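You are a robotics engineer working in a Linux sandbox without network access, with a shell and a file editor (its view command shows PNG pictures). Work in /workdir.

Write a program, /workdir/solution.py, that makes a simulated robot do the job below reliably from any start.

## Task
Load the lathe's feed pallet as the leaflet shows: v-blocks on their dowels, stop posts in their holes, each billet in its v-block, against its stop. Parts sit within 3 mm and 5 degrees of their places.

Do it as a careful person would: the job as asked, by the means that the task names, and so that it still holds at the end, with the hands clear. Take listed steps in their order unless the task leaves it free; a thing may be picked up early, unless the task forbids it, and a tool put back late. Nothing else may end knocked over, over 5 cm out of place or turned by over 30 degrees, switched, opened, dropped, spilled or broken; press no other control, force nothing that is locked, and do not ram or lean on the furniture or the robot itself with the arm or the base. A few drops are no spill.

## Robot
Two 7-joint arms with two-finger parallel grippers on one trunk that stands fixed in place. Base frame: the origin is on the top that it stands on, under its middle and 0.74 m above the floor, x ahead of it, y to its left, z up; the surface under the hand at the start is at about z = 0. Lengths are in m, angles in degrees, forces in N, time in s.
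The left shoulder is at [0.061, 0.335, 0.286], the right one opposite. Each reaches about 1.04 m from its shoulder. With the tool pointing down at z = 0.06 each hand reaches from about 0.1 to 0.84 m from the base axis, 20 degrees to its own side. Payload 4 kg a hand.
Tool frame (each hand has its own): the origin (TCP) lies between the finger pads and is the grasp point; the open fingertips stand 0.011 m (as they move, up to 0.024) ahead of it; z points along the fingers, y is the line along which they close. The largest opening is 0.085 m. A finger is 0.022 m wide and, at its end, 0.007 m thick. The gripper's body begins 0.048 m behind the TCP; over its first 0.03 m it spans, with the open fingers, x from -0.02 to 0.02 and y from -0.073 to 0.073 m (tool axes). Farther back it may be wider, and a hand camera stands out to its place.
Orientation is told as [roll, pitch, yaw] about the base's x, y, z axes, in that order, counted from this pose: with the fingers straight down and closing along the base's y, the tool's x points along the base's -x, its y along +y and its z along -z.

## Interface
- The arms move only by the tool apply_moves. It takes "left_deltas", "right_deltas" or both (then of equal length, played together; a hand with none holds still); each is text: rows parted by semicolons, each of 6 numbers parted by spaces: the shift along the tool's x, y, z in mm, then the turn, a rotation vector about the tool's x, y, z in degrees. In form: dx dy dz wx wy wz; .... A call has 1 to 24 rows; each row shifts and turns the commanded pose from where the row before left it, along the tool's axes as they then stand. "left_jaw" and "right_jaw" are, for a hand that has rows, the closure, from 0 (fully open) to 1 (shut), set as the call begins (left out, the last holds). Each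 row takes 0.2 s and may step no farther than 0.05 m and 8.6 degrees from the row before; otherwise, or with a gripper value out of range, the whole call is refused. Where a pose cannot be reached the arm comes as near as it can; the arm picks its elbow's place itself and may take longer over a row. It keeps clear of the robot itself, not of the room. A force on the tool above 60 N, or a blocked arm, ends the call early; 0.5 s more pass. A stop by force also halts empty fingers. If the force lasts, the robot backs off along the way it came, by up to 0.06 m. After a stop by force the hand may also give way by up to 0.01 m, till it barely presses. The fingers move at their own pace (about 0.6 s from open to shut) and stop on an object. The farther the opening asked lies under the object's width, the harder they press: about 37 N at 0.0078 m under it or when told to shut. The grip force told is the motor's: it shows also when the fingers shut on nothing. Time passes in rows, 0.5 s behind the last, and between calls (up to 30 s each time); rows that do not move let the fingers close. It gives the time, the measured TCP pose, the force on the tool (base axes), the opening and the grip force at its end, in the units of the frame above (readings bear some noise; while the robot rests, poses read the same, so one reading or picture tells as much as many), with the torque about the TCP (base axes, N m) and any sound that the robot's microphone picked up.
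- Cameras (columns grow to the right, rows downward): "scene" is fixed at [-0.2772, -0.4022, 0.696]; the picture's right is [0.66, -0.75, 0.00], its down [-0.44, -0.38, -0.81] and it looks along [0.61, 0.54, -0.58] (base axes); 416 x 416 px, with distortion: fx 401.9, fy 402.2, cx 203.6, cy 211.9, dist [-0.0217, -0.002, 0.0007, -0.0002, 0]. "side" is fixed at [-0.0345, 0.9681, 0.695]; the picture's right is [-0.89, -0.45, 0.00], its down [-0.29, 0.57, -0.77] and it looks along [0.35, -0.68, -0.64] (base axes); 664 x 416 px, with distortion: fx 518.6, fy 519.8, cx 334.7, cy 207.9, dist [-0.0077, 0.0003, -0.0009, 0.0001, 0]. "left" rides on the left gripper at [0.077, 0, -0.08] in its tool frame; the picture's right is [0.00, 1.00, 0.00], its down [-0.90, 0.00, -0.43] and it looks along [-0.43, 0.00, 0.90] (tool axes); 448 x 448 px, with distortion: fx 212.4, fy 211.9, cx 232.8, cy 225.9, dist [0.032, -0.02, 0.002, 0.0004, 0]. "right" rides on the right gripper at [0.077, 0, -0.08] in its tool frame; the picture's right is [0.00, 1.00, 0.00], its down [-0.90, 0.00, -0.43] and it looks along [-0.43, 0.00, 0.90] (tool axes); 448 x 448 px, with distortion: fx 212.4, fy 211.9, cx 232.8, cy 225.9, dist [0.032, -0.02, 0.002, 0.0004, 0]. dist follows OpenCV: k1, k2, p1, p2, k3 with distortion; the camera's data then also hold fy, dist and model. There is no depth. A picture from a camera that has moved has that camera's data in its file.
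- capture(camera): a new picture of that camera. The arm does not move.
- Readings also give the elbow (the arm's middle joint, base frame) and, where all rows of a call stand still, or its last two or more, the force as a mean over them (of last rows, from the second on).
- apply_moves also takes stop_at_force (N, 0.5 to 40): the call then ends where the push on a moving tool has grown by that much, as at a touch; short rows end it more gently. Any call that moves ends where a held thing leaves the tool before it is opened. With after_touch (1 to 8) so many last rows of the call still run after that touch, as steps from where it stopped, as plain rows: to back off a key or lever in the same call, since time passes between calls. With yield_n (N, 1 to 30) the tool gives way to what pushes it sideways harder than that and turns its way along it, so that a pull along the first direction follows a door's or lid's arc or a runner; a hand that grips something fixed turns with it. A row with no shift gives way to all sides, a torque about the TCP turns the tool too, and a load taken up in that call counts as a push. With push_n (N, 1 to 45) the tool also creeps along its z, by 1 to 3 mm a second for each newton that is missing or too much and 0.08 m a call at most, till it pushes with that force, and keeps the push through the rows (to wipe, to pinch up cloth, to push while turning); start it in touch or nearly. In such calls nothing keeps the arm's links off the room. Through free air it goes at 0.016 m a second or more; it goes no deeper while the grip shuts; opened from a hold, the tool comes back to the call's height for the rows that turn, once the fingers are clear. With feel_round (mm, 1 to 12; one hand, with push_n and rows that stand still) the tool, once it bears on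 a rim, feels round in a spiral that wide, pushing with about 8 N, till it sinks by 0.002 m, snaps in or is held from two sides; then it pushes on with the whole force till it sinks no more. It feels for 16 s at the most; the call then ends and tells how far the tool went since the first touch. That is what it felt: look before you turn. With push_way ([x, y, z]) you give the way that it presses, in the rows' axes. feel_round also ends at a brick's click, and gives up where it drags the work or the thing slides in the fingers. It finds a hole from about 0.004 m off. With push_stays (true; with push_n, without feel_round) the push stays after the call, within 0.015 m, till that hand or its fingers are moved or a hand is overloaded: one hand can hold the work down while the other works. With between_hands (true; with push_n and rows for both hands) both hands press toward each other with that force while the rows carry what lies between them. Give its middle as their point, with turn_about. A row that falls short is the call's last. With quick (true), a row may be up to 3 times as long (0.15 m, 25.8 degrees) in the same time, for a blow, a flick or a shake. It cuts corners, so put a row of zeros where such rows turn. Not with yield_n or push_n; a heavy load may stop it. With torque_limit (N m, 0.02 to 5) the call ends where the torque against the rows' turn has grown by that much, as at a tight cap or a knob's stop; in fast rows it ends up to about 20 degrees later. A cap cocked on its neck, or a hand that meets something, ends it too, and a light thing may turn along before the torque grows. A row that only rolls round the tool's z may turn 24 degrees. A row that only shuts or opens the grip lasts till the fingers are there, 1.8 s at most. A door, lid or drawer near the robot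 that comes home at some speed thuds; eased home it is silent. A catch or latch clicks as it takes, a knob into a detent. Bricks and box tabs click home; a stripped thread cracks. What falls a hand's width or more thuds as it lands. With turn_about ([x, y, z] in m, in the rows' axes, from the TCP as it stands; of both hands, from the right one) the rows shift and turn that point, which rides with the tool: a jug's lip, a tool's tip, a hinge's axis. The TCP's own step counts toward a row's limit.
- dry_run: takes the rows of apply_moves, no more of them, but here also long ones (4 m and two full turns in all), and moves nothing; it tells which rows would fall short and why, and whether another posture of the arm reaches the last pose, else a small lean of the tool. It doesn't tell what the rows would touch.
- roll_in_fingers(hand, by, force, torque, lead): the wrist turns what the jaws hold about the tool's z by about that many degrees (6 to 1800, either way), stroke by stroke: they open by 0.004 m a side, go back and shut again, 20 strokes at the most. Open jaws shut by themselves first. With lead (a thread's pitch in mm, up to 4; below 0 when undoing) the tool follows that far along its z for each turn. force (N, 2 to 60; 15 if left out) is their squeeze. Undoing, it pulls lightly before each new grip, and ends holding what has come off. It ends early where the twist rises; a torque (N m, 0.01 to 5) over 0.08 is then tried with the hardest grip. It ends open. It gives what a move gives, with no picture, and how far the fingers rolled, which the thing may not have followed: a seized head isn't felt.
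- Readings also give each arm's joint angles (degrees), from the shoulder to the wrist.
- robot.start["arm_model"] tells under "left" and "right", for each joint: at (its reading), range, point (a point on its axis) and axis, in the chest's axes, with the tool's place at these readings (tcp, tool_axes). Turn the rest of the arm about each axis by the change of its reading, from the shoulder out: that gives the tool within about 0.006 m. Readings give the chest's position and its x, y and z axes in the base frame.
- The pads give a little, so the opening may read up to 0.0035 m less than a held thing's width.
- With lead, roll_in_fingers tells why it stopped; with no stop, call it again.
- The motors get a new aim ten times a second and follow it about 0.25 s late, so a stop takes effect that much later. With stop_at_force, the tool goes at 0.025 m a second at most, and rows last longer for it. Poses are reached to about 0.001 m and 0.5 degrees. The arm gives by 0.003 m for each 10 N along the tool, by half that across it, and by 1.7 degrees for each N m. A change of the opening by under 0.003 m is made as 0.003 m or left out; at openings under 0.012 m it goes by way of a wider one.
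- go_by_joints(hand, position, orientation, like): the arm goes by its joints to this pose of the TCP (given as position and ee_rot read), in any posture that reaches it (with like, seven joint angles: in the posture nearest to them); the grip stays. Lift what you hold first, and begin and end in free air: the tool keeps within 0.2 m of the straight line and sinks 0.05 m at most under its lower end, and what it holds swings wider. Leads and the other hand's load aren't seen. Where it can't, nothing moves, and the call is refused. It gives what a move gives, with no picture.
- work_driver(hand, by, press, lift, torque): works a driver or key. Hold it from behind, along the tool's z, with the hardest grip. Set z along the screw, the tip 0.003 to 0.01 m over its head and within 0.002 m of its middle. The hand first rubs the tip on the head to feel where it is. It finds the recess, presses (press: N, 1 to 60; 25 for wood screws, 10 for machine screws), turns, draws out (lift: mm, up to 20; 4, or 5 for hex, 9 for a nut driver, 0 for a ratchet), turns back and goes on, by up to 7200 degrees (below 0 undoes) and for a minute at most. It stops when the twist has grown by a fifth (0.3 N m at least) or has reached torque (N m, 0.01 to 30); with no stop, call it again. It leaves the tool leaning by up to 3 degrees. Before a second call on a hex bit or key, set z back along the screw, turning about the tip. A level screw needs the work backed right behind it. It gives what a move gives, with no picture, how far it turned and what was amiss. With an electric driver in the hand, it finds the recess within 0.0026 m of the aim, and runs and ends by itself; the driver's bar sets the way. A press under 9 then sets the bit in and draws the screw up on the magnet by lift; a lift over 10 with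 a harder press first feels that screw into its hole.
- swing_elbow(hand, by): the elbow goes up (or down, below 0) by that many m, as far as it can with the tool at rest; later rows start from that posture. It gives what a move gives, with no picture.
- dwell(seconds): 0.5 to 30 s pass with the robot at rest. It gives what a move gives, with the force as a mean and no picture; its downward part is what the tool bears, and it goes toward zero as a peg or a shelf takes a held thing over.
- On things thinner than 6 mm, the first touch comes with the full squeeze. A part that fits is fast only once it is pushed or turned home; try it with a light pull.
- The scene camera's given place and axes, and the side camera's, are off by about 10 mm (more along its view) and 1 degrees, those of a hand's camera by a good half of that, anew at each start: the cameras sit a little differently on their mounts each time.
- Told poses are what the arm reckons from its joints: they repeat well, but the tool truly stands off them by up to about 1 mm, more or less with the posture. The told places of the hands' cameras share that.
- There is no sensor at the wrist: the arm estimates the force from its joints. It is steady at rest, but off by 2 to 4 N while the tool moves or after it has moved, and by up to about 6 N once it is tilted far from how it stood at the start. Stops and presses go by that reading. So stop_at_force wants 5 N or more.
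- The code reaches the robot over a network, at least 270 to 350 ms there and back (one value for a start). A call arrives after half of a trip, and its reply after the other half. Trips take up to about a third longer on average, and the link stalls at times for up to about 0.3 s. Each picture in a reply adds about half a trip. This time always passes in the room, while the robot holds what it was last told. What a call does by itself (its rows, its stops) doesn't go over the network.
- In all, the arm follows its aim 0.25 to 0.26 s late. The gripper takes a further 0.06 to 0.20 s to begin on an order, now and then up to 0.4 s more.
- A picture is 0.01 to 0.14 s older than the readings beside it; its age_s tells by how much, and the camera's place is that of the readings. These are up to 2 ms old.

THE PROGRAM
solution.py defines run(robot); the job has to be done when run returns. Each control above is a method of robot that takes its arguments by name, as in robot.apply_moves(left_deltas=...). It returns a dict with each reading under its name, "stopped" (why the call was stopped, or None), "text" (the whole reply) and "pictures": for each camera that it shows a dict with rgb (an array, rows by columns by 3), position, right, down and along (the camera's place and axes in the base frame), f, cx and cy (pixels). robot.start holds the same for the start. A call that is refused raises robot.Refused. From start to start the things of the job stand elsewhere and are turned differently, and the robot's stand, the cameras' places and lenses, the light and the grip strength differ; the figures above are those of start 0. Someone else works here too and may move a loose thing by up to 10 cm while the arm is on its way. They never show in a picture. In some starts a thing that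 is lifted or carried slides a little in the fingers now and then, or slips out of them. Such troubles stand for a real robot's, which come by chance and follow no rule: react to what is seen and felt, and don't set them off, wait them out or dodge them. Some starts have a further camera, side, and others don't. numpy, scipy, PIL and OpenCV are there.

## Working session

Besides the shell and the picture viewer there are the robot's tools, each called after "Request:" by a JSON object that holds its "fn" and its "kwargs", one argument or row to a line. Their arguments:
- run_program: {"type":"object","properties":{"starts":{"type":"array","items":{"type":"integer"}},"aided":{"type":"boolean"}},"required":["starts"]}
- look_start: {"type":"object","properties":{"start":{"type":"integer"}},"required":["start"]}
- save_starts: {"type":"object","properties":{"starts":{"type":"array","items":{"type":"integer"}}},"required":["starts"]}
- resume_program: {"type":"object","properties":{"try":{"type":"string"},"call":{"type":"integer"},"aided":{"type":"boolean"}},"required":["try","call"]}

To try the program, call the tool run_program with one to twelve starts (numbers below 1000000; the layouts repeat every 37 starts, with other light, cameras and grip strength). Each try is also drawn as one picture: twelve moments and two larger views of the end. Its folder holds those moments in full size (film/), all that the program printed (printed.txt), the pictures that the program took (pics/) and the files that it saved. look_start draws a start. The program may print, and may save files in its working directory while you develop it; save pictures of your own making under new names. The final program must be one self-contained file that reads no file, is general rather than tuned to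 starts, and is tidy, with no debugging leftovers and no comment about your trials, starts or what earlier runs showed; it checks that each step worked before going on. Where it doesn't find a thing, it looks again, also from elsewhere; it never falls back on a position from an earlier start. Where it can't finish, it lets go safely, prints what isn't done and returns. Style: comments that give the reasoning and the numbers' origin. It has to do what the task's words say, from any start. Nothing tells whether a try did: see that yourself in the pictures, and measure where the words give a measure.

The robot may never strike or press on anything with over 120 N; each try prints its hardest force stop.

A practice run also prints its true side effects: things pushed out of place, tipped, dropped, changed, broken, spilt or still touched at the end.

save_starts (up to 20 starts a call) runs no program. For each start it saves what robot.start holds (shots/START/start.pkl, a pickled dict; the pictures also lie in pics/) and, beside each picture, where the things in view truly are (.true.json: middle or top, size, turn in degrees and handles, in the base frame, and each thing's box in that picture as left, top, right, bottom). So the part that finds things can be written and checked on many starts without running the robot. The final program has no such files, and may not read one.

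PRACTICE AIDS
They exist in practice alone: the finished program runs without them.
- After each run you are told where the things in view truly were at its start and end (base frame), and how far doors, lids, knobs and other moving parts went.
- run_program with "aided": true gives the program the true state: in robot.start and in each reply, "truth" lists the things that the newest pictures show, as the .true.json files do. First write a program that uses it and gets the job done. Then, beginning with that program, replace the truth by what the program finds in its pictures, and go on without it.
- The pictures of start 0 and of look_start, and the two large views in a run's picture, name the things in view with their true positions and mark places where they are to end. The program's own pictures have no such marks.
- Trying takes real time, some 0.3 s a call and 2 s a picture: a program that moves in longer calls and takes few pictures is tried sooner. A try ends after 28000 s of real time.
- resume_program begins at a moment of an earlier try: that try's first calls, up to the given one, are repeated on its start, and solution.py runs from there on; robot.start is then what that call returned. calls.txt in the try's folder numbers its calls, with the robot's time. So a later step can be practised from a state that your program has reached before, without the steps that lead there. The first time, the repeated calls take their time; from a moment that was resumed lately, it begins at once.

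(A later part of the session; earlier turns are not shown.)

```bash
cd /workdir; cat dev/parts/g_plan.py dev/parts/h_scene.py
```

```text
# ------------------------------------------------------------------ planning

PAD_HALF = 0.011        # half a finger's width
LEANS = (0, *(sign * lean for lean in (8, 16, 24, 30, 36, 42, 48, 55) for sign in (1, -1)))
DETOUR, ON_SIDE = 5, 8  # the costs of setting a part down on the way, and of laying it on its side; 1 is a 25 degree lean
HOVER = 0.06            # height over a grip or a seat at which free moves end

# A way to take hold of a part: the tool's pose, the gap on the part and the gap on the way to it.  The
# part then goes to its place, or aside to be taken anew, or is only dragged by the shut fingertips.
Move = namedtuple("Move", "cost side tool width opening aside drag", defaults=(np.inf,) + (None,) * 6)


def raised(T, height):
    return shift(0, 0, height) @ T


def backed(T, distance):
    """The tool drawn back between its pads, as nearly straight up as they allow."""
    return shift(distance * unit(Z - T[2, 1] * T[:3, 1])) @ T


def hand_points(T, gap):
    return carry(T, hand_shape(round(gap * 1000)).skin)


def effort(side, T):
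    """How little a tool pose is liked: upright and well within reach is best."""
    lean = np.degrees(np.arccos(np.clip(-T[2, 2], -1, 1)))
    if lean > 65:
        return np.inf
    worst = max(strain(side, T), strain(side, raised(T, HOVER)))
    return (lean / 25) ** 2 + 2 * worst ** 2 if worst < 1 else np.inf


def crowding(side, T, width, opening, obstacles, least=0.0005):
    """A cost for little room round the hand as it comes, grips and leaves; infinite where it would touch."""
    if clearance(link_points(side, T), obstacles, 0.08) < 0.07:
        return np.inf
    closed = hand_points(T, width)
    if closed[:, 2].min() < least or clearance(closed, obstacles, 0.003) < least:
        return np.inf
    points = np.vstack([hand_points(backed(T, h), opening) for h in (0, 0.012, 0.03, HOVER)])
    room = clearance(points, obstacles, 0.006)
    if min(room, points[:, 2].min()) < least:
        return np.inf
    # The robot keeps the hand farther from its own columns than it needs to, and may stop short there.
    return (0.006 - room) / 0.004 + 5 * (clearance(hand_points(T, OPEN), ROBOT) < 0.012)


def grasps(part, pose):
    """(cost, tool pose, width) for the ways to hold a part that lies at pose."""
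    floor = max(0, carry(pose, part.shape.corners)[:, 2].min())
    for centre, across, width, cost in part.holds:
        centre, across = carry(pose, centre), pose[:3, :3] @ across
        if abs(across[2]) > 0.45:
            continue
        down = unit(across[2] * across - Z)
        deepest = min(part.depth, centre[2] - floor - 0.003 - abs(across[2]) * (width / 2 + 0.012))
        for (depth, extra), lean, sign in itertools.product(((deepest, 0), (deepest / 2, 1)), LEANS, (1, -1)):
            if depth < 0.0015:
                continue
            # The pads' lowest corner lies depth under the centre, and the centre
            # lies in the middle of the span of the pads that reaches below it.
            fingers = turn(lean * across)[:3, :3] @ down
            sine, cosine = abs(np.sin(np.radians(lean))), np.cos(np.radians(lean))
            span = min(2 * PAD_HALF, depth / max(sine, 1e-6))
            bite = (depth - span / 2 * sine) / cosine
            low_side = np.sign(lean) * np.cross(fingers, across)
            T = shift(centre - (fingertip(width) - bite) * fingers - (PAD_HALF - span / 2) * low_side)
            T[:3, :3] = np.c_[np.cross(sign * across, fingers), sign * across, fingers]
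            yield cost + extra + (2 * PAD_HALF - span) / 0.010, T, width


def best_put(side, part, grip, width, seats, obstacles, limit=np.inf, least=0.0005):
    """The cheapest way to set a held part on one of seats, (cost, pose): cost and the part's pose."""
    options = [(cost + effort(side, seat @ spin @ inv(grip)), seat @ spin)
               for cost, seat in seats for spin in part.spins]
    best = (np.inf, None)
    for cost, pose in sorted(options, key=lambda o: o[0]):
        if cost >= min(limit, best[0]):
            break
        cost += crowding(side, pose @ inv(grip), width, min(width + 0.008, OPEN), obstacles, least)
        if cost < best[0]:
            best = (cost, pose)
    return best


def best_move(part, pose, seats, obstacles, handicap=lambda side, T: 0, limit=np.inf):
    """The cheapest Move under a limit that takes a part from pose to one of seats, or anywhere if they are None.

    obstacles are given for each side; handicap(side, tool pose) is an added cost.
    """
    options = [(cost + handicap(side, T) + effort(side, T), side, T, width)
               for cost, T, width in grasps(part, pose) for side in SHOULDER]
    best = Move()
    for cost, side, T, width in sorted(options, key=lambda o: o[0]):
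        if cost >= limit:
            break
        if clearance(hand_points(T, width + 0.003), [(part.shape, pose)], 0.001) < 0:
            continue
        extra, opening = min((extra + crowding(side, T, width, opening, obstacles[side]), opening)
                             for extra, opening in enumerate(np.minimum((width + 0.016, width + 0.007), OPEN)))
        cost += extra
        if seats and cost < limit:
            cost += best_put(side, part, inv(T) @ pose, width, seats, obstacles[side], limit - cost)[0]
        if cost < limit:
            best, limit = Move(cost, side, T, width, opening), cost
    return best


def resting_on(part, T):
    """The tool raised from T till its shut fingertips stand 2 mm over a part's top, or over its groove."""
    fingers, heights = carry(T, finger_shape(0).skin), np.arange(0, 0.06, 0.001)
    swept = fingers[fingers[:, 2] < fingers[:, 2].min() + 0.03] + heights[:, None, None] * Z
    gaps = part.shape.distance(carry(inv(part.pose), swept.reshape(-1, 3))).reshape(len(heights), -1)
    return raised(T, heights[gaps.min(1) < 0].max(initial=0) + 0.002)


def ways_out(part, obstacles):
    """(cost, shift) for ways along the bench to where the fingers can get round a part, without rolling it."""
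    points = carry(raised(part.pose, 0.004), part.shape.skin)
    for angle in heading(part.pose[:3, 2]) + np.arange(0, 360, 180 if isinstance(part, Round) else 30):
        for length in (0.04, 0.07, 0.10):
            way = length * turn(angle * Z)[:3, 0]
            if clearance(np.vstack([points + k * way for k in (0.2, 0.4, 0.6, 0.8, 1)]), obstacles["left"]) < -0.001:
                break
            grip = best_move(part, shift(way) @ part.pose, None, obstacles, limit=12)
            if grip.side:
                yield 20 * length + grip.cost, way


def best_drag(part, obstacles, handicap):
    """The cheapest Move that draws a part out of a tight place, with the shut fingertips pressed on it."""
    middle = carry(part.pose, part.shape.middle)
    leans = [0 * X] + [lean * turn(a * Z)[:3, 0] for lean, step in ((15, 45), (30, 20), (38, 10), (46, 8), (53, 8))
                       for a in range(0, 360, step)]
    tools = [turn(lean) @ turn(spin * Z) @ DOWN for lean in leans for spin in range(0, 360, 20)]
    tools = [shift(middle - fingertip(0) * tool[:3, 2]) @ tool for tool in tools]
    best, ways = Move(), sorted(ways_out(part, obstacles), key=lambda o: o[0])
    for side, T in itertools.product(SHOULDER, tools if ways else ()):
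        if effort(side, T) < best.cost:
            T = resting_on(part, T)
            cost = handicap(side, T) + effort(side, T) + 4 * crowding(side, T, 0, 0, obstacles[side])
            for extra, way in ways:
                hindrance = (effort(side, U) + crowding(side, U, 0, 0, obstacles[side], 0.002)
                             for U in (shift(k * way) @ T for k in (0.2, 0.5, 1)))
                if cost + extra < best.cost and sum(hindrance) < np.inf:
                    best = Move(cost + extra, side, T, 0, 0, drag=way)
    return best


def route(arm, goal, obstacles, gap):
    """Poses from where the arm is to goal, at the lowest level that is clear; None if there is none."""
    side = arm.side
    cloud = hand_shape(round(gap * 1000)).skin
    if arm.load:
        cloud = np.vstack([cloud, carry(arm.grip, arm.load.shape.skin)])

    def room(T):
        points = carry(T, cloud)
        return min(points[:, 2].min(), clearance(points, obstacles, 0.02),
                   clearance(link_points(side, T), obstacles, 0.08) - 0.06)

    # Near its two ends a path may be as tight, and as near the joints' limits, as the ends are.
    ends = [(T[:3, 3], room(T) - 0.002) for T in (arm.aim, goal)]
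    limit = max(1, strain(side, arm.aim) + 0.1)

    def free(T, margin):
        need = min([margin] + [least + 0.15 * norm((T[:3, 3] - at)[:2]) for at, least in ends])
        return strain(side, T) <= limit and room(T) >= need

    def lift(polar, level):
        """At the edge of its reach the arm has to draw in as it rises."""
        polar = np.r_[polar[:2], level, polar[3:]]
        while polar[0] > 0.5 and strain(side, from_polar(side, polar)) > limit - 0.05:
            polar[0] -= 0.005
        return polar

    start, end = to_polar(side, arm.aim), to_polar(side, goal)
    levels = (0, 0.11, 0.14, 0.18, 0.24, 0.33, 0.40)
    for margin, level, radius in itertools.product((0.018, 0.010), levels, (None, 0.36, 0.5)):
        lifted = [lift(p, level) if level > p[2] else p for p in (start, end)]
        detour = [np.r_[radius, p[1:]] for p in lifted] if radius else []
        poses = polar_path(side, [start, lifted[0], *detour, lifted[1], end], 0.03)
        if all(free(T, margin) for T in poses):
            return poses or [goal]
    return None


# ----------------------------------------------------------------- the scene

SURE = 0.5      # a support well over the 0.3 that stray edges give by chance
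ANY_WAY = (0.004, 0.004, 0.005, 8, 8, 10)       # the doubt about a part that has fallen


def fitting_doubt(part, views):
    """A single view cannot tell the height: a shiny part's highlights look like its edges from farther off."""
    doubt = ANY_WAY if part.fallen else part.doubt
    return doubt if len(views) > 1 else np.minimum(doubt, (1, 1, 0.001, 3, 3, 90))


class Scene:
    """Where everything is, as far as the pictures have shown it."""

    def __init__(self):
        self.pallet = Thing("pallet", "pallet", pallet_shape(), [(np.eye(4), (0, 180))])
        self.rack = Thing("post rack", "wood", full_rack_shape(), [(np.eye(4), (0,))])
        self.parts = make_parts()
        self.bench = None                               # its top, as an area
        self.fixtures = list(ROBOT)
        self.backdrop = []                              # fixtures that hide no part

    def sights(self, *without):
        """What may hide a thing, or be mistaken for it."""
        return self.fixtures + [(thing.shape, thing.pose) for thing in (self.pallet, *self.parts)
                                if thing.pose is not None and thing not in without]

    def obstacles(self, *without):
        return self.backdrop + self.sights(*without)

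    def beside_wall(self, side):
        return clearance(SHOULDER[side][None], [(WALL, self.rack.pose)], 1) < UPPER_ARM

    def parking(self, side):
        """Where an idle hand waits: out on its own side, as far as the wall allows."""
        for bearing in (60, 30, 0, -15):
            T = from_polar(side, (0.34, MIRROR[side] * bearing, 0.40, 0, 0, 180))
            if clearance(np.vstack([hand_points(T, OPEN), link_points(side, T)]), self.backdrop, 0.1) > 0.075:
                break
        return T

    def barriers(self, side, *without):
        """All that an arm has to keep clear of."""
        return self.obstacles(*without) + arm_body(OTHER[side], self.parking(OTHER[side]))

    def seat(self, part):
        return self.pallet.pose @ part.place

    def set_pallet(self, pose):
        for part in self.parts:
            if part.done:
                part.pose = pose @ inv(self.pallet.pose) @ part.pose
        self.pallet.pose = pose

    def find_fixtures(self, views):
        """Pallet and rack, roughly: until the cameras are calibrated, each is fitted to one view."""
        area = (shift(0.35, 0, 0), 0.65, 0.75)          # all that is within reach
        for thing in (self.pallet, self.rack):
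            if thing.pose is None:
                doubt = (0.006, 0.006, 0.008, 0.5, 0.5, 2)
                pose = search(thing, views, area, self.sights(), thing.rests, doubt, rough=True)[1]
                if pose is None:
                    return False
                thing.pose = shift(*pose[:2, 3], 0) @ turn(heading(pose[:3, 0]) * Z)
            area = (thing.pose, 0.5, 0.5)               # farther off stand the racks of other benches
        if carry(inv(self.rack.pose), self.pallet.pose[:3, 3])[0] > 0:      # the pallet lies before the rack
            self.rack.pose = self.rack.pose @ turn(180 * Z)
        self.furnish([self.rack.pose @ shift(0.065, y, 0) for y in (-0.11, 0.12)])
        return True

    def furnish(self, leaflets):
        frame = self.rack.pose
        self.bench = (frame @ BENCH_TOP[0], *BENCH_TOP[1:])
        self.fixtures = ROBOT + [(RACK, frame)] + [(LEAFLET, pose) for pose in leaflets]
        self.backdrop = [(WALL, frame), (BILLET_RACK, frame)]

    def refine_fixtures(self, views):
        """The rack with its posts, and the leaflet, which stands some 0.09 behind it."""
        near = best_views(views, self.rack.shape, self.rack.pose, (), 4)
        frame = self.rack.pose = fit_pose(near, self.rack.shape, self.rack.pose, (0.006, 0.006, 0, 0, 0, 2))[0]
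        for post, y in zip([part for part in self.parts if isinstance(part, Post)], RACK_HOLES):
            post.pose = frame @ shift(0, y, RACK_TOP)
        near = best_views(views, LEAFLET, frame @ shift(0.09, 0.05, 0), (), 6, 0)
        pose, support = max((fit_pose(near, LEAFLET, frame @ shift(0.09, y, 0), (0.015, 0.02, 0, 0, 0, 2), axes=frame)
                             for y in np.arange(-0.15, 0.16, 0.05)), key=lambda fit: fit[1])
        self.furnish([pose] if support > SURE else [T for shape, T in self.fixtures if shape is LEAFLET])

    def possible(self, part, pose, slack=0.007):
        """Whether a part so placed keeps out of the bench and the pallet, within the error of far views."""
        middle = carry(pose, part.shape.middle)
        room = min(middle[2], clearance(middle[None], [(self.pallet.shape, self.pallet.pose)]))
        return room > min(part.shape.high - part.shape.low) / 2 - slack

    def lodged(self, part, pose):
        """Whether a fallen part could lie so: not in anything, and borne all round its middle.

        Only a post's spigot can be in something, in a hole; that holds it even where it leans.
        """
        pose = part.normal(pose)
        points = carry(pose, part.shape.skin)
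        room = np.min([points[:, 2], *(shape.distance(carry(inv(T), points)) for shape, T in self.obstacles(part))], 0)
        spigot = (part.shape.skin[:, 2] < 0) & isinstance(part, Post) & (pose[2, 2] > 0.9)
        borne = points[room < max(room.min(), 0) + 0.004] - carry(pose, part.shape.middle)
        steady = (borne @ circle(1, 0).T).max(0).min() > -0.001 or (room[spigot] < -0.004).any()
        on_bench = (abs(carry(inv(self.bench[0]), points.mean(0))[:2]) < np.add(self.bench[1:], 0.02)).all()
        return steady and on_bench and room[~spigot].min() > -0.005 and points[:, 2].min() > -0.005 and room.min() < 0.008

    def find(self, part, views, area):
        """Search an area for a part.  One that has fallen may lie any way up, and on other things."""
        def sift(pose, support):
            return self.lodged(part, pose) if part.fallen else support > part.faint and self.possible(part, pose)

        rests, others = part.rests[:1], self.sights(part)
        if part.fallen:
            levels = (0, PLATE_TOP, PLATE_TOP + GROOVE + 0.003)     # on the bench, on the pallet, in a v-block
            rests = [(raised(rest, level), yaws) for level in levels for rest, yaws in part.rests]
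            others = self.sights(part, self.pallet)
        for kind in part.maps:
            pose = search(part, views, area, others, rests + part.stands, fitting_doubt(part, views), sift, by=kind)[1]
            if pose is None:
                continue
            part.pose = part.normal(raised(pose, max(0, -carry(pose, part.shape.corners)[:, 2].min())))
            # A fallen part may be leaning, so its support is judged only after measuring.
            if (not part.fallen or len(views) < 2
                    or self.measure(part, best_views(views, part.shape, pose, others, 3, 0)) > part.faint):
                return True
            part.pose = None
        return False

    def find_all(self, views):
        """Search anew for the loose blocks and billets, those with the most telling colours first."""
        loose = [part for part in self.parts if not (part.done or part.held or isinstance(part, Post))]
        for part in loose:
            if part.pose is not None:
                self.lose(part)
        for part in sorted(loose, key=lambda part: list(COLOURS).index(part.colour)):
            self.find(part, views, self.bench)

    def measure(self, part, views):
        """Measure a loose part; returns the support.  In doubt, also try it higher, lower, leaning and reversed."""
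        best = self.refit(part, views, fitting_doubt(part, views))
        for _ in range(2 if part.fallen or best < 0.6 else 0):
            pivot, start = shift(carry(part.pose, part.shape.middle)), part.pose
            level = [axis for axis in start[:3, :3].T if abs(axis[2]) < 0.6]
            changes = [shift(0.012 * Z), shift(-0.012 * Z), turn(180 * Z), turn(180 * level[0])]
            for change in changes + [turn(tilt * axis) for axis in level for tilt in (-22, 22)]:
                pose, support = fit_pose(views, part.shape, pivot @ change @ inv(pivot) @ start, ANY_WAY,
                                         self.sights(part))
                if support > best + 0.03 and self.lodged(part, pose):
                    part.pose, best = part.normal(pose), support
            if part.pose is start:
                break
        return best

    def refit(self, part, views, doubt):
        """Measure a part again where it is thought to be.  Returns the support."""
        pose, support = fit_pose(views, part.shape, part.pose, doubt, self.sights(part))
        if not self.possible(part, pose, 0.003):
            return 0
        if support > part.faint:
            part.pose = part.normal(pose)
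        return support

    def lose(self, part):
        part.last_seen, part.last_rest = carry(part.pose, part.shape.middle), part.pose
        part.pose, part.done = None, False

    def tell_apart(self, billet, diameter):
        """In bright light aluminium and nylon look alike; the diameter that the fingers felt tells which it is."""
        for other in self.parts:
            if (isinstance(other, Billet) and not other.done and other.length == billet.length
                    and abs(other.diameter - diameter) < 0.001):
                billet.pose, other.pose = other.pose, billet.pose
                return True
        return False

    def showing(self, part, view):
        """The support that a view gives to a part within 15 mm of where it is thought to be."""
        fits = [fit_pose([view], part.shape, part.pose, doubt, self.sights(part))
                for doubt in (fitting_doubt(part, [view]), ANY_WAY)]
        return max(support * (part.offset(pose)[0] < 0.015) for pose, support in fits)

    def check(self, part, view):
        """Whether a loose part is still there.  If not, it is searched for: it may have been moved by 0.1.

        A billet that was moved along its axis still fits its old place fairly well, so the places are compared.
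        """
        start, support = part.pose, self.showing(part, view)
        if support > (0.8 if isinstance(part, Billet) else part.faint):
            return True
        self.lose(part)
        found = self.find(part, [view], (shift(*part.last_seen[:2], 0), 0.15, 0.15))
        moved = found and part.offset(start)[0] > 0.008 and self.showing(part, view) > support + 0.03
        if moved or support <= part.faint:
            return False
        part.pose = start
        return True

    def check_round(self, point, view, but):
        """Follow the blocks and billets that lie near a point and in full view, in case one was moved."""
        for part in self.parts:
            if part is but or part.pose is None or part.done or isinstance(part, Post):
                continue
            points = carry(part.pose, part.shape.probes)
            if norm(points.mean(0) - point) < 0.16 and view.sees(points, self.sights(part)).mean() > 0.85:
                if not self.check(part, view) and part.pose is None:
                    part.pose = part.last_rest      # it stays an obstacle till it is seen elsewhere

    def check_pallet(self, view, held=()):
        """Measure the pallet again, and search for it if it has been moved.  Returns whether it was seen."""
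        pallet = self.pallet
        pose, support = fit_pose([view], pallet.shape, pallet.pose, (0.003, 0.003, 0.001, 0, 0, 0.7),
                                 [*self.sights(pallet), *held])
        if support < SURE:
            pose = search(pallet, [view], (pallet.pose, 0.34, 0.24), [*self.fixtures, *held], pallet.rests,
                          (0.008, 0.008, 0.001, 0, 0, 2))[1]
        if pose is not None:
            self.set_pallet(pose)
        return pose is not None

    def stop_gap(self, billet, views, guess):
        """How far a billet in its groove is from its stop, and the support.  The groove fixes all else."""
        seat = self.seat(billet)
        pose, support = fit_pose(views, billet.shape, seat @ shift(-guess * Z), (0.0004, 0.0004, 0.003, 0.3, 0.3, 0),
                                 self.sights(billet, self.pallet), axes=seat)
        return -(inv(seat) @ pose)[2, 3], support

    def ring_shows(self, post, views):
        """The support for the ring round a post's hole.  A post covers it; seen from above, the two look alike."""
        return fit_pose(views, RING, self.seat(post), (0.0007, 0.0007, 0, 0, 0, 0), self.sights(post, self.pallet))[1]

    def seated(self, part, views):
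        """Whether a part is seen in its place.

        A block or post that is not on its dowels or in its hole stands over 10 mm
        too high.  A billet may lie anywhere along its groove; 3 mm are allowed.
        """
        if isinstance(part, Post) and self.ring_shows(part, views) > 0.7:
            return False
        if self.refit(part, views, (0.002, 0.002, 0.002, 2, 2, 2)) < 0.45:
            return False
        distance, angle = part.offset(self.seat(part))
        near = distance < 0.006 and angle < 6
        return near and (not isinstance(part, Billet) or abs(self.stop_gap(part, views, 0)[0]) < 0.0018)

    def grid(self, step, margin):
        frame, *halves = self.bench
        xs, ys = (np.linspace(margin - half, half - margin, round(2 * (half - margin) / step) + 1) for half in halves)
        return carry(frame, box(xs, ys, (0,)))

    def spare_seats(self, part):
        """(cost, pose) on free patches of the bench, where a part can be set down and taken anew."""
        obstacles, points, spots = self.obstacles(part), self.grid(0.03, 0.10), {}
        tight = 60 * (0.12 - np.array([clearance(point[None] + 0.004 * Z, obstacles, 0.12) for point in points]))
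        tight += sum(5 * (norm(points - T[:3, 3], axis=1) < 0.1) for _, T in part.failures)
        awkward = np.array([abs(norm((points - shoulder)[:, :2], axis=1) - 0.48) for shoulder in SHOULDER.values()])
        for costs in tight + 8 * awkward + 3 * awkward[::-1]:       # the two best patches for each arm
            for _ in range(2):
                best = costs.argmin()
                spots[best] = costs[best]
                costs[norm(points - points[best], axis=1) < 0.1] = np.inf
        seats = []
        rests = [turn(twist(part.place)[3:])] + [rest for rest, _ in part.rests]
        for rest in {tuple(rest[2, :3].round(2)): rest for rest in rests}.values():
            upright = rest[2, :3] @ part.place[2, :3]       # 1 as on the pallet, 0 on its side
            rest = raised(rest, -carry(rest, part.shape.corners)[:, 2].min())
            seats += [(cost + ON_SIDE * (1 - upright), shift(points[k]) @ turn(yaw * Z) @ rest)
                      for k, cost in spots.items() for yaw in range(0, 360, 45) if upright > -0.1]
        return seats
```

```bash
cd /workdir; cat dev/parts/i_job.py
```

```text
# ------------------------------------------------------------------- the job

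# Views of the bench from well over the leaflet's top (0.26), as polar poses of the left hand.
SURVEY = [(0.34, -7, 0.40, 0, 0, 27), (0.33, 2, 0.40, -10, 0, 98),
          (0.23, -28, 0.38, 5, -9, 208), (0.44, -40, 0.36, 14, 5, 290)]
WIDER = [(0.50, -30, 0.38, 0, -10, 180), (0.52, 0, 0.38, 0, -10, 90), (0.36, 0, 0.38, 0, 0, 270)]
TOUCH = 8           # a force that is surely a touch: the reading drifts by up to 4 N in a move
TRIES = 10          # of looking for or fetching one part, before it is given up


def mirrored(side, polar):
    s = MIRROR[side]
    return np.multiply(polar, (1, s, 1, s, 1, s)) + (0, 0, 0, 0, 0, 180 - 180 * s)


def same_grip(a, b):
    """Whether two grips, each a side and a tool pose, are nearly the same."""
    return a[0] == b[0] and np.less(apart(a[1], b[1]), (0.025, 20)).all()


class Job:
    def __init__(self, robot):
        self.scene = Scene()
        self.arms = {side: Arm(robot, side) for side in SHOULDER}
        self.working = None         # the arm that has the bench; the other one is parked

    # ---- getting about

    def way(self, arm, goal, gap=None):
        other = self.arms[OTHER[arm.side]]
        return route(arm, goal, self.scene.obstacles() + arm_body(other.side, other.pose), max(arm.gap, gap or 0))

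    def travel(self, arm, goal, gap=None):
        poses = self.way(arm, goal, gap)
        if poses is None:
            raise Trouble(f"no clear way for the {arm.side} hand")
        # The elbow drifts outward as the arm goes.  Where it could meet the wall, it is put back every few rows.
        wary = self.scene.beside_wall(arm.side)
        rows = 4 if wary else len(poses) + 1
        for first in range(0, len(poses) + 1, rows):
            if not arm.follow((poses + [goal])[first:first + rows], gap):
                raise Trouble(f"the {arm.side} hand was {arm.stopped}")
            if wary:
                arm.raise_elbow()
        arm.aim = arm.pose
        if apart(arm.pose, goal)[0] > 0.03:
            raise Trouble(f"the {arm.side} hand fell short")
        arm.reach(goal, 0.006)

    def park(self, arm):
        self.travel(arm, self.scene.parking(arm.side), OPEN)

    def use(self, side):
        if self.working not in (None, self.arms[side]):
            self.park(self.working)
        self.working = self.arms[side]
        return self.working

    def look_at(self, point, height, spin, sides=SHOULDER):
        """A view of a point of the bench, from a height or as near above it as there is room; or None."""
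        def dislike(side):
            return abs(norm((point - SHOULDER[side])[:2]) - 0.45) + 0.1 * (self.arms[side] is not self.working)

        for extra, side in itertools.product((0, 0.08, 0.18), sorted(sides, key=dislike)):
            goal = pointing(side, point, height + extra, spin)
            obstacles = self.scene.barriers(side)
            if (strain(side, goal) < 0.9 and clearance(hand_points(goal, OPEN), obstacles) > 0.02
                    and clearance(link_points(side, goal), obstacles, 0.1) > 0.08):
                with suppress(Trouble):
                    self.travel(self.use(side), goal, OPEN)
                    return self.working.look()
        return None

    # ---- finding things

    def survey(self, stops):
        """Views from high up, where no knowledge of the bench is needed."""
        views = []
        for side, arm in self.arms.items():
            for stop in stops:
                arm.follow(polar_path(side, [to_polar(side, arm.aim), mirrored(side, stop)], 0.04))
                arm.line(arm.aim)
                views.append(arm.look())
            arm.follow(polar_path(side, [to_polar(side, arm.aim), np.array((0.32, 0, 0.40, 0, 0, 180))], 0.04))
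        return views

    def calibrate(self, side):
        """Find where a camera sits on its hand, from views of the pallet's rings from three sides."""
        arm, pallet = self.arms[side], self.scene.pallet
        views = []
        for stops in (((0.20, 180), (0.13, 280), (0.12, 180), (0.13, 80)), ((0.16, 130), (0.16, 230))):
            views += filter(None, [self.look_at(pallet.pose[:3, 3], *stop, [side]) for stop in stops])
            for flip in (0, 180) if len(views) > 2 else ():
                mount, pose, support = fit_mount(views, pallet.shape, pallet.pose @ turn(flip * Z))
                if support > 0.67:      # off by a row of rings, half of them still fit, and chance adds to that
                    arm.camera.mount, pallet.pose = mount, pose
                    return views
        raise Trouble(f"the {side} camera could not be calibrated on the pallet")

    def begin(self):
        for side, arm in self.arms.items():
            first = from_polar(side, mirrored(side, SURVEY[0]))
            arm.line(shift(first[:3, 3] - arm.aim[:3, 3]) @ arm.aim, 0.04)
            arm.swing(first)
        views = self.survey(SURVEY)
        for arm in self.arms.values():
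            arm.camera.bench = bench_tones([view for view in views if view.camera is arm.camera])
        if not self.scene.find_fixtures(views):
            views += self.survey(WIDER)
            if not self.scene.find_fixtures(views):
                raise Trouble("the pallet or the post rack was not found")
        self.working = self.arms["left"]
        for side in ("right", "left"):
            views += self.calibrate(side)
        self.scene.refine_fixtures(views)
        self.scene.find_all(views)

    def hunt(self, part):
        """Look for a part round where it was last seen, then farther and farther off, all over the bench."""
        scene, views = self.scene, []
        points = list(scene.grid(0.3, 0.15))
        if part.last_seen is not None:
            last, part.fallen = part.last_seen * (1, 1, 0), True
            points = sorted([last, *points], key=lambda point: norm(point - last))
        spins = np.array([290, 180, 70]) + 15 * (part.tries % 3 - 1)        # never quite the same views twice
        for point in points:
            views += filter(None, [self.look_at(point, 0.16, spin) for spin in spins])
            if views and scene.find(part, views, (shift(point), 0.22, 0.22)):
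                return
        scene.find_all(views)       # it may have been taken for another part
        part.tries += 2             # three such rounds are enough
        raise Trouble(f"the {part.name} was not found")

    # ---- fetching

    def plan(self, part, begun=None):
        """The best Move for bringing a part nearer its place.  One that is begun is kept unless much worse."""
        def handicap(side, T):
            arm = self.arms[side]
            change = 0.3 + 0.2 if arm is not self.working else 0.002 * apart(arm.aim, T)[1]
            anew = 4 if begun and not same_grip((begun.side, begun.tool), (side, T)) else 0
            return change + anew + 3 * sum(same_grip(failure, (side, T)) for failure in part.failures)

        scene = self.scene
        obstacles = {side: scene.barriers(side, part) for side in SHOULDER}
        best = best_move(part, part.pose, [(0, scene.seat(part))], obstacles, handicap)
        if best.cost > 9:       # so awkward that it may be better to set it down and take it anew
            detour = best_move(part, part.pose, scene.spare_seats(part), obstacles, handicap, best.cost - DETOUR)
            best = detour._replace(cost=detour.cost + DETOUR, aside=True) if detour.side else best
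        if best.cost > 24:      # there is no grip, or each has failed
            drag = best_drag(part, obstacles, handicap)
            best = drag._replace(cost=24) if drag.side else best
        return best

    def peek(self, arm, T):
        """A pose over a grip and to one side, so that this view and the next give a part's height."""
        def room(U):
            return clearance(hand_points(U, OPEN), self.scene.obstacles(), 0.03) - 0.02 * strain(arm.side, U) ** 2

        best = max((backed(shift(y * T[:3, 1]) @ T, 0.09) for y in (-0.07, 0.07)), key=room)
        return next((U for U in (best, backed(T, 0.09)) if room(U) > 0.012), backed(T, HOVER))

    def approach(self, part, plan):
        """Bring the open fingers over a part, measuring it on the way.  Returns the plan as it then stands."""
        scene = self.scene
        for _ in range(4):
            if not plan.side:
                break
            side, T, opening = plan.side, plan.tool, plan.opening
            arm, views = self.use(side), []
            for stop, gap in ((self.peek(arm, T), OPEN), (backed(T, 0.04), opening)):
                part.failures.append((side, T))     # till it proves to be within reach
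                self.travel(arm, stop, gap)
                part.failures.pop()
                views.append(arm.look())
                scene.check_round(T[:3, 3], views[-1], part)
                there = scene.check(part, views[-1])
                if not there:
                    break
            if part.pose is None:
                raise Trouble(f"the {part.name} is not where it was")
            if there:
                scene.measure(part, views)
            plan = self.plan(part, plan if there else None)
            if there and same_grip((plan.side, plan.tool), (side, T)):
                return plan
        scene.lose(part)        # so that it is looked at afresh
        raise Trouble(f"there is no way to take the {part.name}")

    def go_down(self, part, plan):
        """Bring the fingers down round a part, or onto it."""
        arm, T = self.working, plan.tool
        self.travel(arm, backed(T, 0.028), plan.opening)
        arm.reach(backed(T, 0.028), 0.001)
        arm.line(T, 0.005, stop_at_force=TOUCH)
        if apart(arm.pose, T)[0] > 0.0035:
            raise Trouble(f"the fingers did not get down at the {part.name}")

    def drag(self, part, way):
        """Press on a part and draw it along: the pads hold on it better than it does on the bench."""
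        arm, start = self.working, self.working.aim
        path = [start] * 4 + [shift(k * way) @ start for k in np.linspace(0, 1, 20)]
        arm.follow(path, push_n=12, push_way=(-start[2, :3]).tolist())      # 12: the reading may be 6 N off
        arm.aim = arm.pose
        part.pose = shift(*(arm.pose - start)[:2, 3], 0) @ part.pose
        self.scene.lose(part)
        arm.line(backed(arm.aim, HOVER))

    def take(self, part, plan):
        """Grip a part and lift it."""
        arm, grip, width, opening = self.working, inv(plan.tool) @ part.pose, plan.width, plan.opening
        arm.fingers(0)
        if not width - 0.004 < arm.gap < width + 0.002:     # the pads give by up to 3.5 mm
            felt = arm.gap
            arm.fingers(opening)
            if isinstance(part, Billet) and self.scene.tell_apart(part, felt):
                raise Trouble(f"what looked like the {part.name} is another")
            self.scene.lose(part)
            raise Trouble(f"the fingers did not close on the {part.name} as they should")
        grip[[0, 2], 3] = (inv(arm.pose) @ part.pose)[[0, 2], 3]    # the pads centre it and square it
        arm.load, arm.grip, arm.width = part, grip, width
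        part.held, part.last_rest, part.pose = True, part.pose, None
        start = arm.aim
        # Slowly at first: it may have to come out of a hole or off its dowels.
        if not arm.follow([raised(start, h) for h in (0.004, 0.008, 0.013, 0.02, 0.03, 0.045, HOVER)]):
            raise Trouble(f"lifting the {part.name}, the hand was {arm.stopped}")

    # ---- setting down

    def measure_load(self, arm, view):
        """Where the part sits in the fingers now: its weight may have drawn it down the pads, or tipped it."""
        part = arm.load
        if not arm.holding():
            raise Trouble(f"the {part.name} has slipped out")
        axes = view.hand @ turn(angle_about(Z, -view.hand[2, :3] * (1, 0, 1), Y) * Y)       # z down the pads

        def fit(down, slide, tilt):
            start = shift(down * axes[:3, 2]) @ view.hand @ arm.grip
            return fit_pose([view], part.shape, start, (0.0007, 0.0005, slide, 0.7, tilt, 0.7), axes=axes)

        pose, support = fit(0, 0.001, 2)
        for down in (0, 0.010, 0.020):      # each fit reaches some 10 mm on, and by 30 mm the part is out
            wide = fit(down, 0.007, 7)
            if wide[1] > support + 0.05:
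                pose, support = wide
            if support > 0.62:
                break
        if support > 0.4:
            arm.grip = inv(view.hand) @ pose

    def put(self, arm, seat):
        """How to set the load on a seat.  The plan's margin may be used up: a fingertip may touch down first."""
        return best_put(arm.side, arm.load, arm.grip, arm.width, [seat], self.scene.barriers(arm.side), least=-0.002)

    def release(self, arm, seat):
        """Let go of the part and draw back.  Returns a view of it."""
        part, start = arm.load, arm.aim
        arm.fingers(min(arm.width + 0.008, OPEN))
        arm.load, part.held, part.fallen, part.pose = None, False, False, part.normal(seat)
        arm.follow([backed(start, h) for h in (0.005, 0.012, 0.02, 0.03, 0.04, 0.04)])
        view = arm.look()
        arm.line(backed(start, HOVER))
        return view

    def set_aside(self, arm):
        """Set the held part down on a free patch of the bench, in the way that leads on most easily."""
        part, scene = arm.load, self.scene
        seats, obstacles = scene.spare_seats(part), {side: scene.barriers(side) for side in SHOULDER}
        onward = [(0, scene.seat(part))] + [(cost + DETOUR, seat) for cost, seat in seats if cost < ON_SIDE]
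        least, best = np.inf, None
        for cost, pose in sorted((self.put(arm, seat) for seat in seats), key=lambda put: put[0])[:24]:
            if cost < least and self.way(arm, raised(pose @ inv(arm.grip), HOVER)):
                cost += min(24, best_move(part, part.normal(pose), onward, obstacles, limit=least - cost).cost)
                least, best = (cost, pose) if cost < least else (least, best)
        if best is None:
            raise Trouble(f"there is no room to set the {part.name} down")
        part.failures.append((arm.side, best @ inv(arm.grip)))      # till it proves to be within reach
        self.travel(arm, raised(best @ inv(arm.grip), HOVER))
        part.failures.pop()
        self.measure_load(arm, arm.look())
        arm.reach(raised(best @ inv(arm.grip), 0.012))
        arm.line(raised(best @ inv(arm.grip), -0.003), 0.003, stop_at_force=TOUCH)
        self.release(arm, best)

    def load(self, arm):
        """Set the held part in its place on the pallet."""
        part, scene = arm.load, self.scene
        short = -0.005 if isinstance(part, Billet) else 0   # a billet goes down well clear of its stop

        def tool(height):
            return scene.pallet.pose @ shift(0, short, height) @ place @ inv(arm.grip)

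        def measure():
            view = arm.look()
            self.measure_load(arm, view)
            if not scene.check_pallet(view, [(part.shape, view.hand @ arm.grip)]):
                raise Trouble("the pallet is not where it was")

        def is_stuck():
            return arm.holding() and arm.pose[2, 3] - tool(0)[2, 3] > 0.004

        for attempt in range(4):
            seat = self.put(arm, (0, scene.seat(part)))[1]
            if seat is None:
                raise Trouble(f"held as it is, the {part.name} cannot be set in its place")
            place = inv(scene.pallet.pose) @ seat
            self.travel(arm, tool(HOVER))
            measure()
            if not np.less(apart(arm.pose, tool(HOVER)), (0.010, 6)).all():
                continue        # the part has slid or the pallet was moved: the way down is planned anew
            arm.reach(tool(part.lead + 0.008))
            measure()
            arm.reach(tool(part.lead + 0.003), 0.0005)
            arm.line(tool(-0.005), 0.003, stop_at_force=TOUCH)
            if is_stuck():
                for _ in range(5):
                    if is_stuck():
                        arm.settle(tool(-0.003)[2, 3])
                if is_stuck() and attempt:
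                    arm.feel_in()
                self.measure_load(arm, arm.look())      # the pressing may only have pushed it up the pads
            if arm.holding() and not is_stuck():
                break
            arm.line(raised(arm.pose, HOVER), 0.01)
        else:
            raise Trouble(f"the {part.name} does not go into its place")
        if short:
            self.slide_home(arm)
        part.done = self.in_place(part, [self.release(arm, scene.pallet.pose @ place)])

    def slide_home(self, arm):
        """Slide a billet along its groove till it just touches the stop, which a push would tip in its hole."""
        scene, part = self.scene, arm.load
        arm.line(raised(arm.pose, 0.0003))      # pressed into the groove, it would lag behind
        for _ in range(3):
            view = arm.look()
            scene.check_pallet(view, [(part.shape, view.hand @ arm.grip)])
            felt = -(inv(scene.seat(part)) @ view.hand @ arm.grip)[2, 3]
            seen, support = scene.stop_gap(part, [view], felt)
            gap = seen if support > 0.4 else felt
            if gap < 0.0004:
                return
            arm.line(shift((gap + 0.0001) * scene.pallet.pose[:3, 1]) @ arm.aim, 0.002)

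    def in_place(self, part, views):
        """Whether a part is seen in its place.  A single view can be 3 mm off, so in doubt one more is taken."""
        scene = self.scene

        def shows(view):
            scene.check_pallet(view)    # measured in the same picture, so that the camera's own error drops out
            return scene.seated(part, [view])

        if any(map(shows, views)):
            return True
        view = self.look_at(scene.seat(part)[:3, 3] * (1, 1, 0), 0.13, 180)
        return view is not None and shows(view)

    # ---- the whole

    def recover(self):
        """After a trouble: get the hand clear, and set down or account for what it held."""
        arm = self.working
        part = arm.load
        if part and not arm.holding():
            part.held, part.last_seen, arm.load = False, carry(arm.pose @ arm.grip, part.shape.middle), None
        arm.aim = arm.pose
        if self.scene.beside_wall(arm.side):
            arm.raise_elbow()
        rise = 0.12 - hand_points(arm.pose, arm.gap)[:, 2].min()
        if rise > 0:
            arm.line(raised(arm.aim, rise) if arm.load else backed(arm.aim, rise), 0.01)
        if arm.load:
            self.set_aside(arm)

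    def advance(self, parts):
        """Deal with one of the parts of a step: the first that is easy to take, or else the easiest.

        One that has fallen may lie in the others' way, and so comes first while there is hope.
        """
        plans = []
        for part in sorted(parts, key=lambda part: part.pose is not None and not part.fallen):
            if part.pose is None:
                part.tries += 1
                self.hunt(part)
            plans.append((self.plan(part), part))
            if plans[-1][0].cost < 3 or part.fallen and part.tries < TRIES / 2:
                break
        plan, part = min(plans, key=lambda option: option[0].cost)
        part.tries += 1
        plan = self.approach(part, plan)
        part.failures.append((plan.side, plan.tool))        # till the part is up
        self.go_down(part, plan)
        if plan.drag is not None:
            return self.drag(part, plan.drag)
        self.take(part, plan)
        part.failures.pop()
        return self.set_aside(self.working) if plan.aside else self.load(self.working)

    def inspect(self):
        """Look the loaded pallet over; what has been nudged is done again."""
        scene = self.scene
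        for stations in ((0, 1), (2, 3, 4)):
            point = carry(scene.pallet.pose, np.array([PITCH * (np.mean(stations) - 2), 0.02, 0]))
            views = list(filter(None, [self.look_at(point, 0.13, spin) for spin in (240, 120)]))
            for part in scene.parts:
                if part.done and part.station in stations and not isinstance(part, Block):
                    if clear := best_views(views, part.shape, part.pose, scene.sights(part), 2, 0.6):
                        part.done = self.in_place(part, clear)

    def work(self):
        """Do the steps in their order.  Where a part is given up, the rest of its step is still done."""
        parts = self.scene.parts
        while left := [part for part in parts if not part.done]:
            todo = [part for part in left if part.step == left[0].step and part.tries < TRIES]
            if not todo:
                return
            try:
                if self.working.load:
                    todo[0].tries += 1
                    self.recover()
                self.advance(todo)
                if all(part.done for part in parts):
                    self.inspect()
            except Trouble as trouble:
                print(f"Trouble: {trouble}.")
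                with suppress(Trouble):
                    self.recover()

    def finish(self):
        """Leave the hands empty and clear."""
        arm = self.working
        if arm and arm.load:
            arm.line(raised(arm.aim, -arm.aim[2, 3]), 0.01, stop_at_force=TOUCH)
            self.release(arm, arm.pose @ arm.grip)
        if arm:
            self.park(arm)


def run(robot):
    job = Job(robot)
    try:
        job.begin()
        job.work()
    except (Trouble, robot.Refused) as trouble:
        print(f"Giving up: {trouble}.")
    with suppress(Trouble):
        job.finish()
    left = [part.name for part in job.scene.parts if not part.done]
    print("Not done: " + ", ".join(left) if left else "The pallet is loaded.")
```

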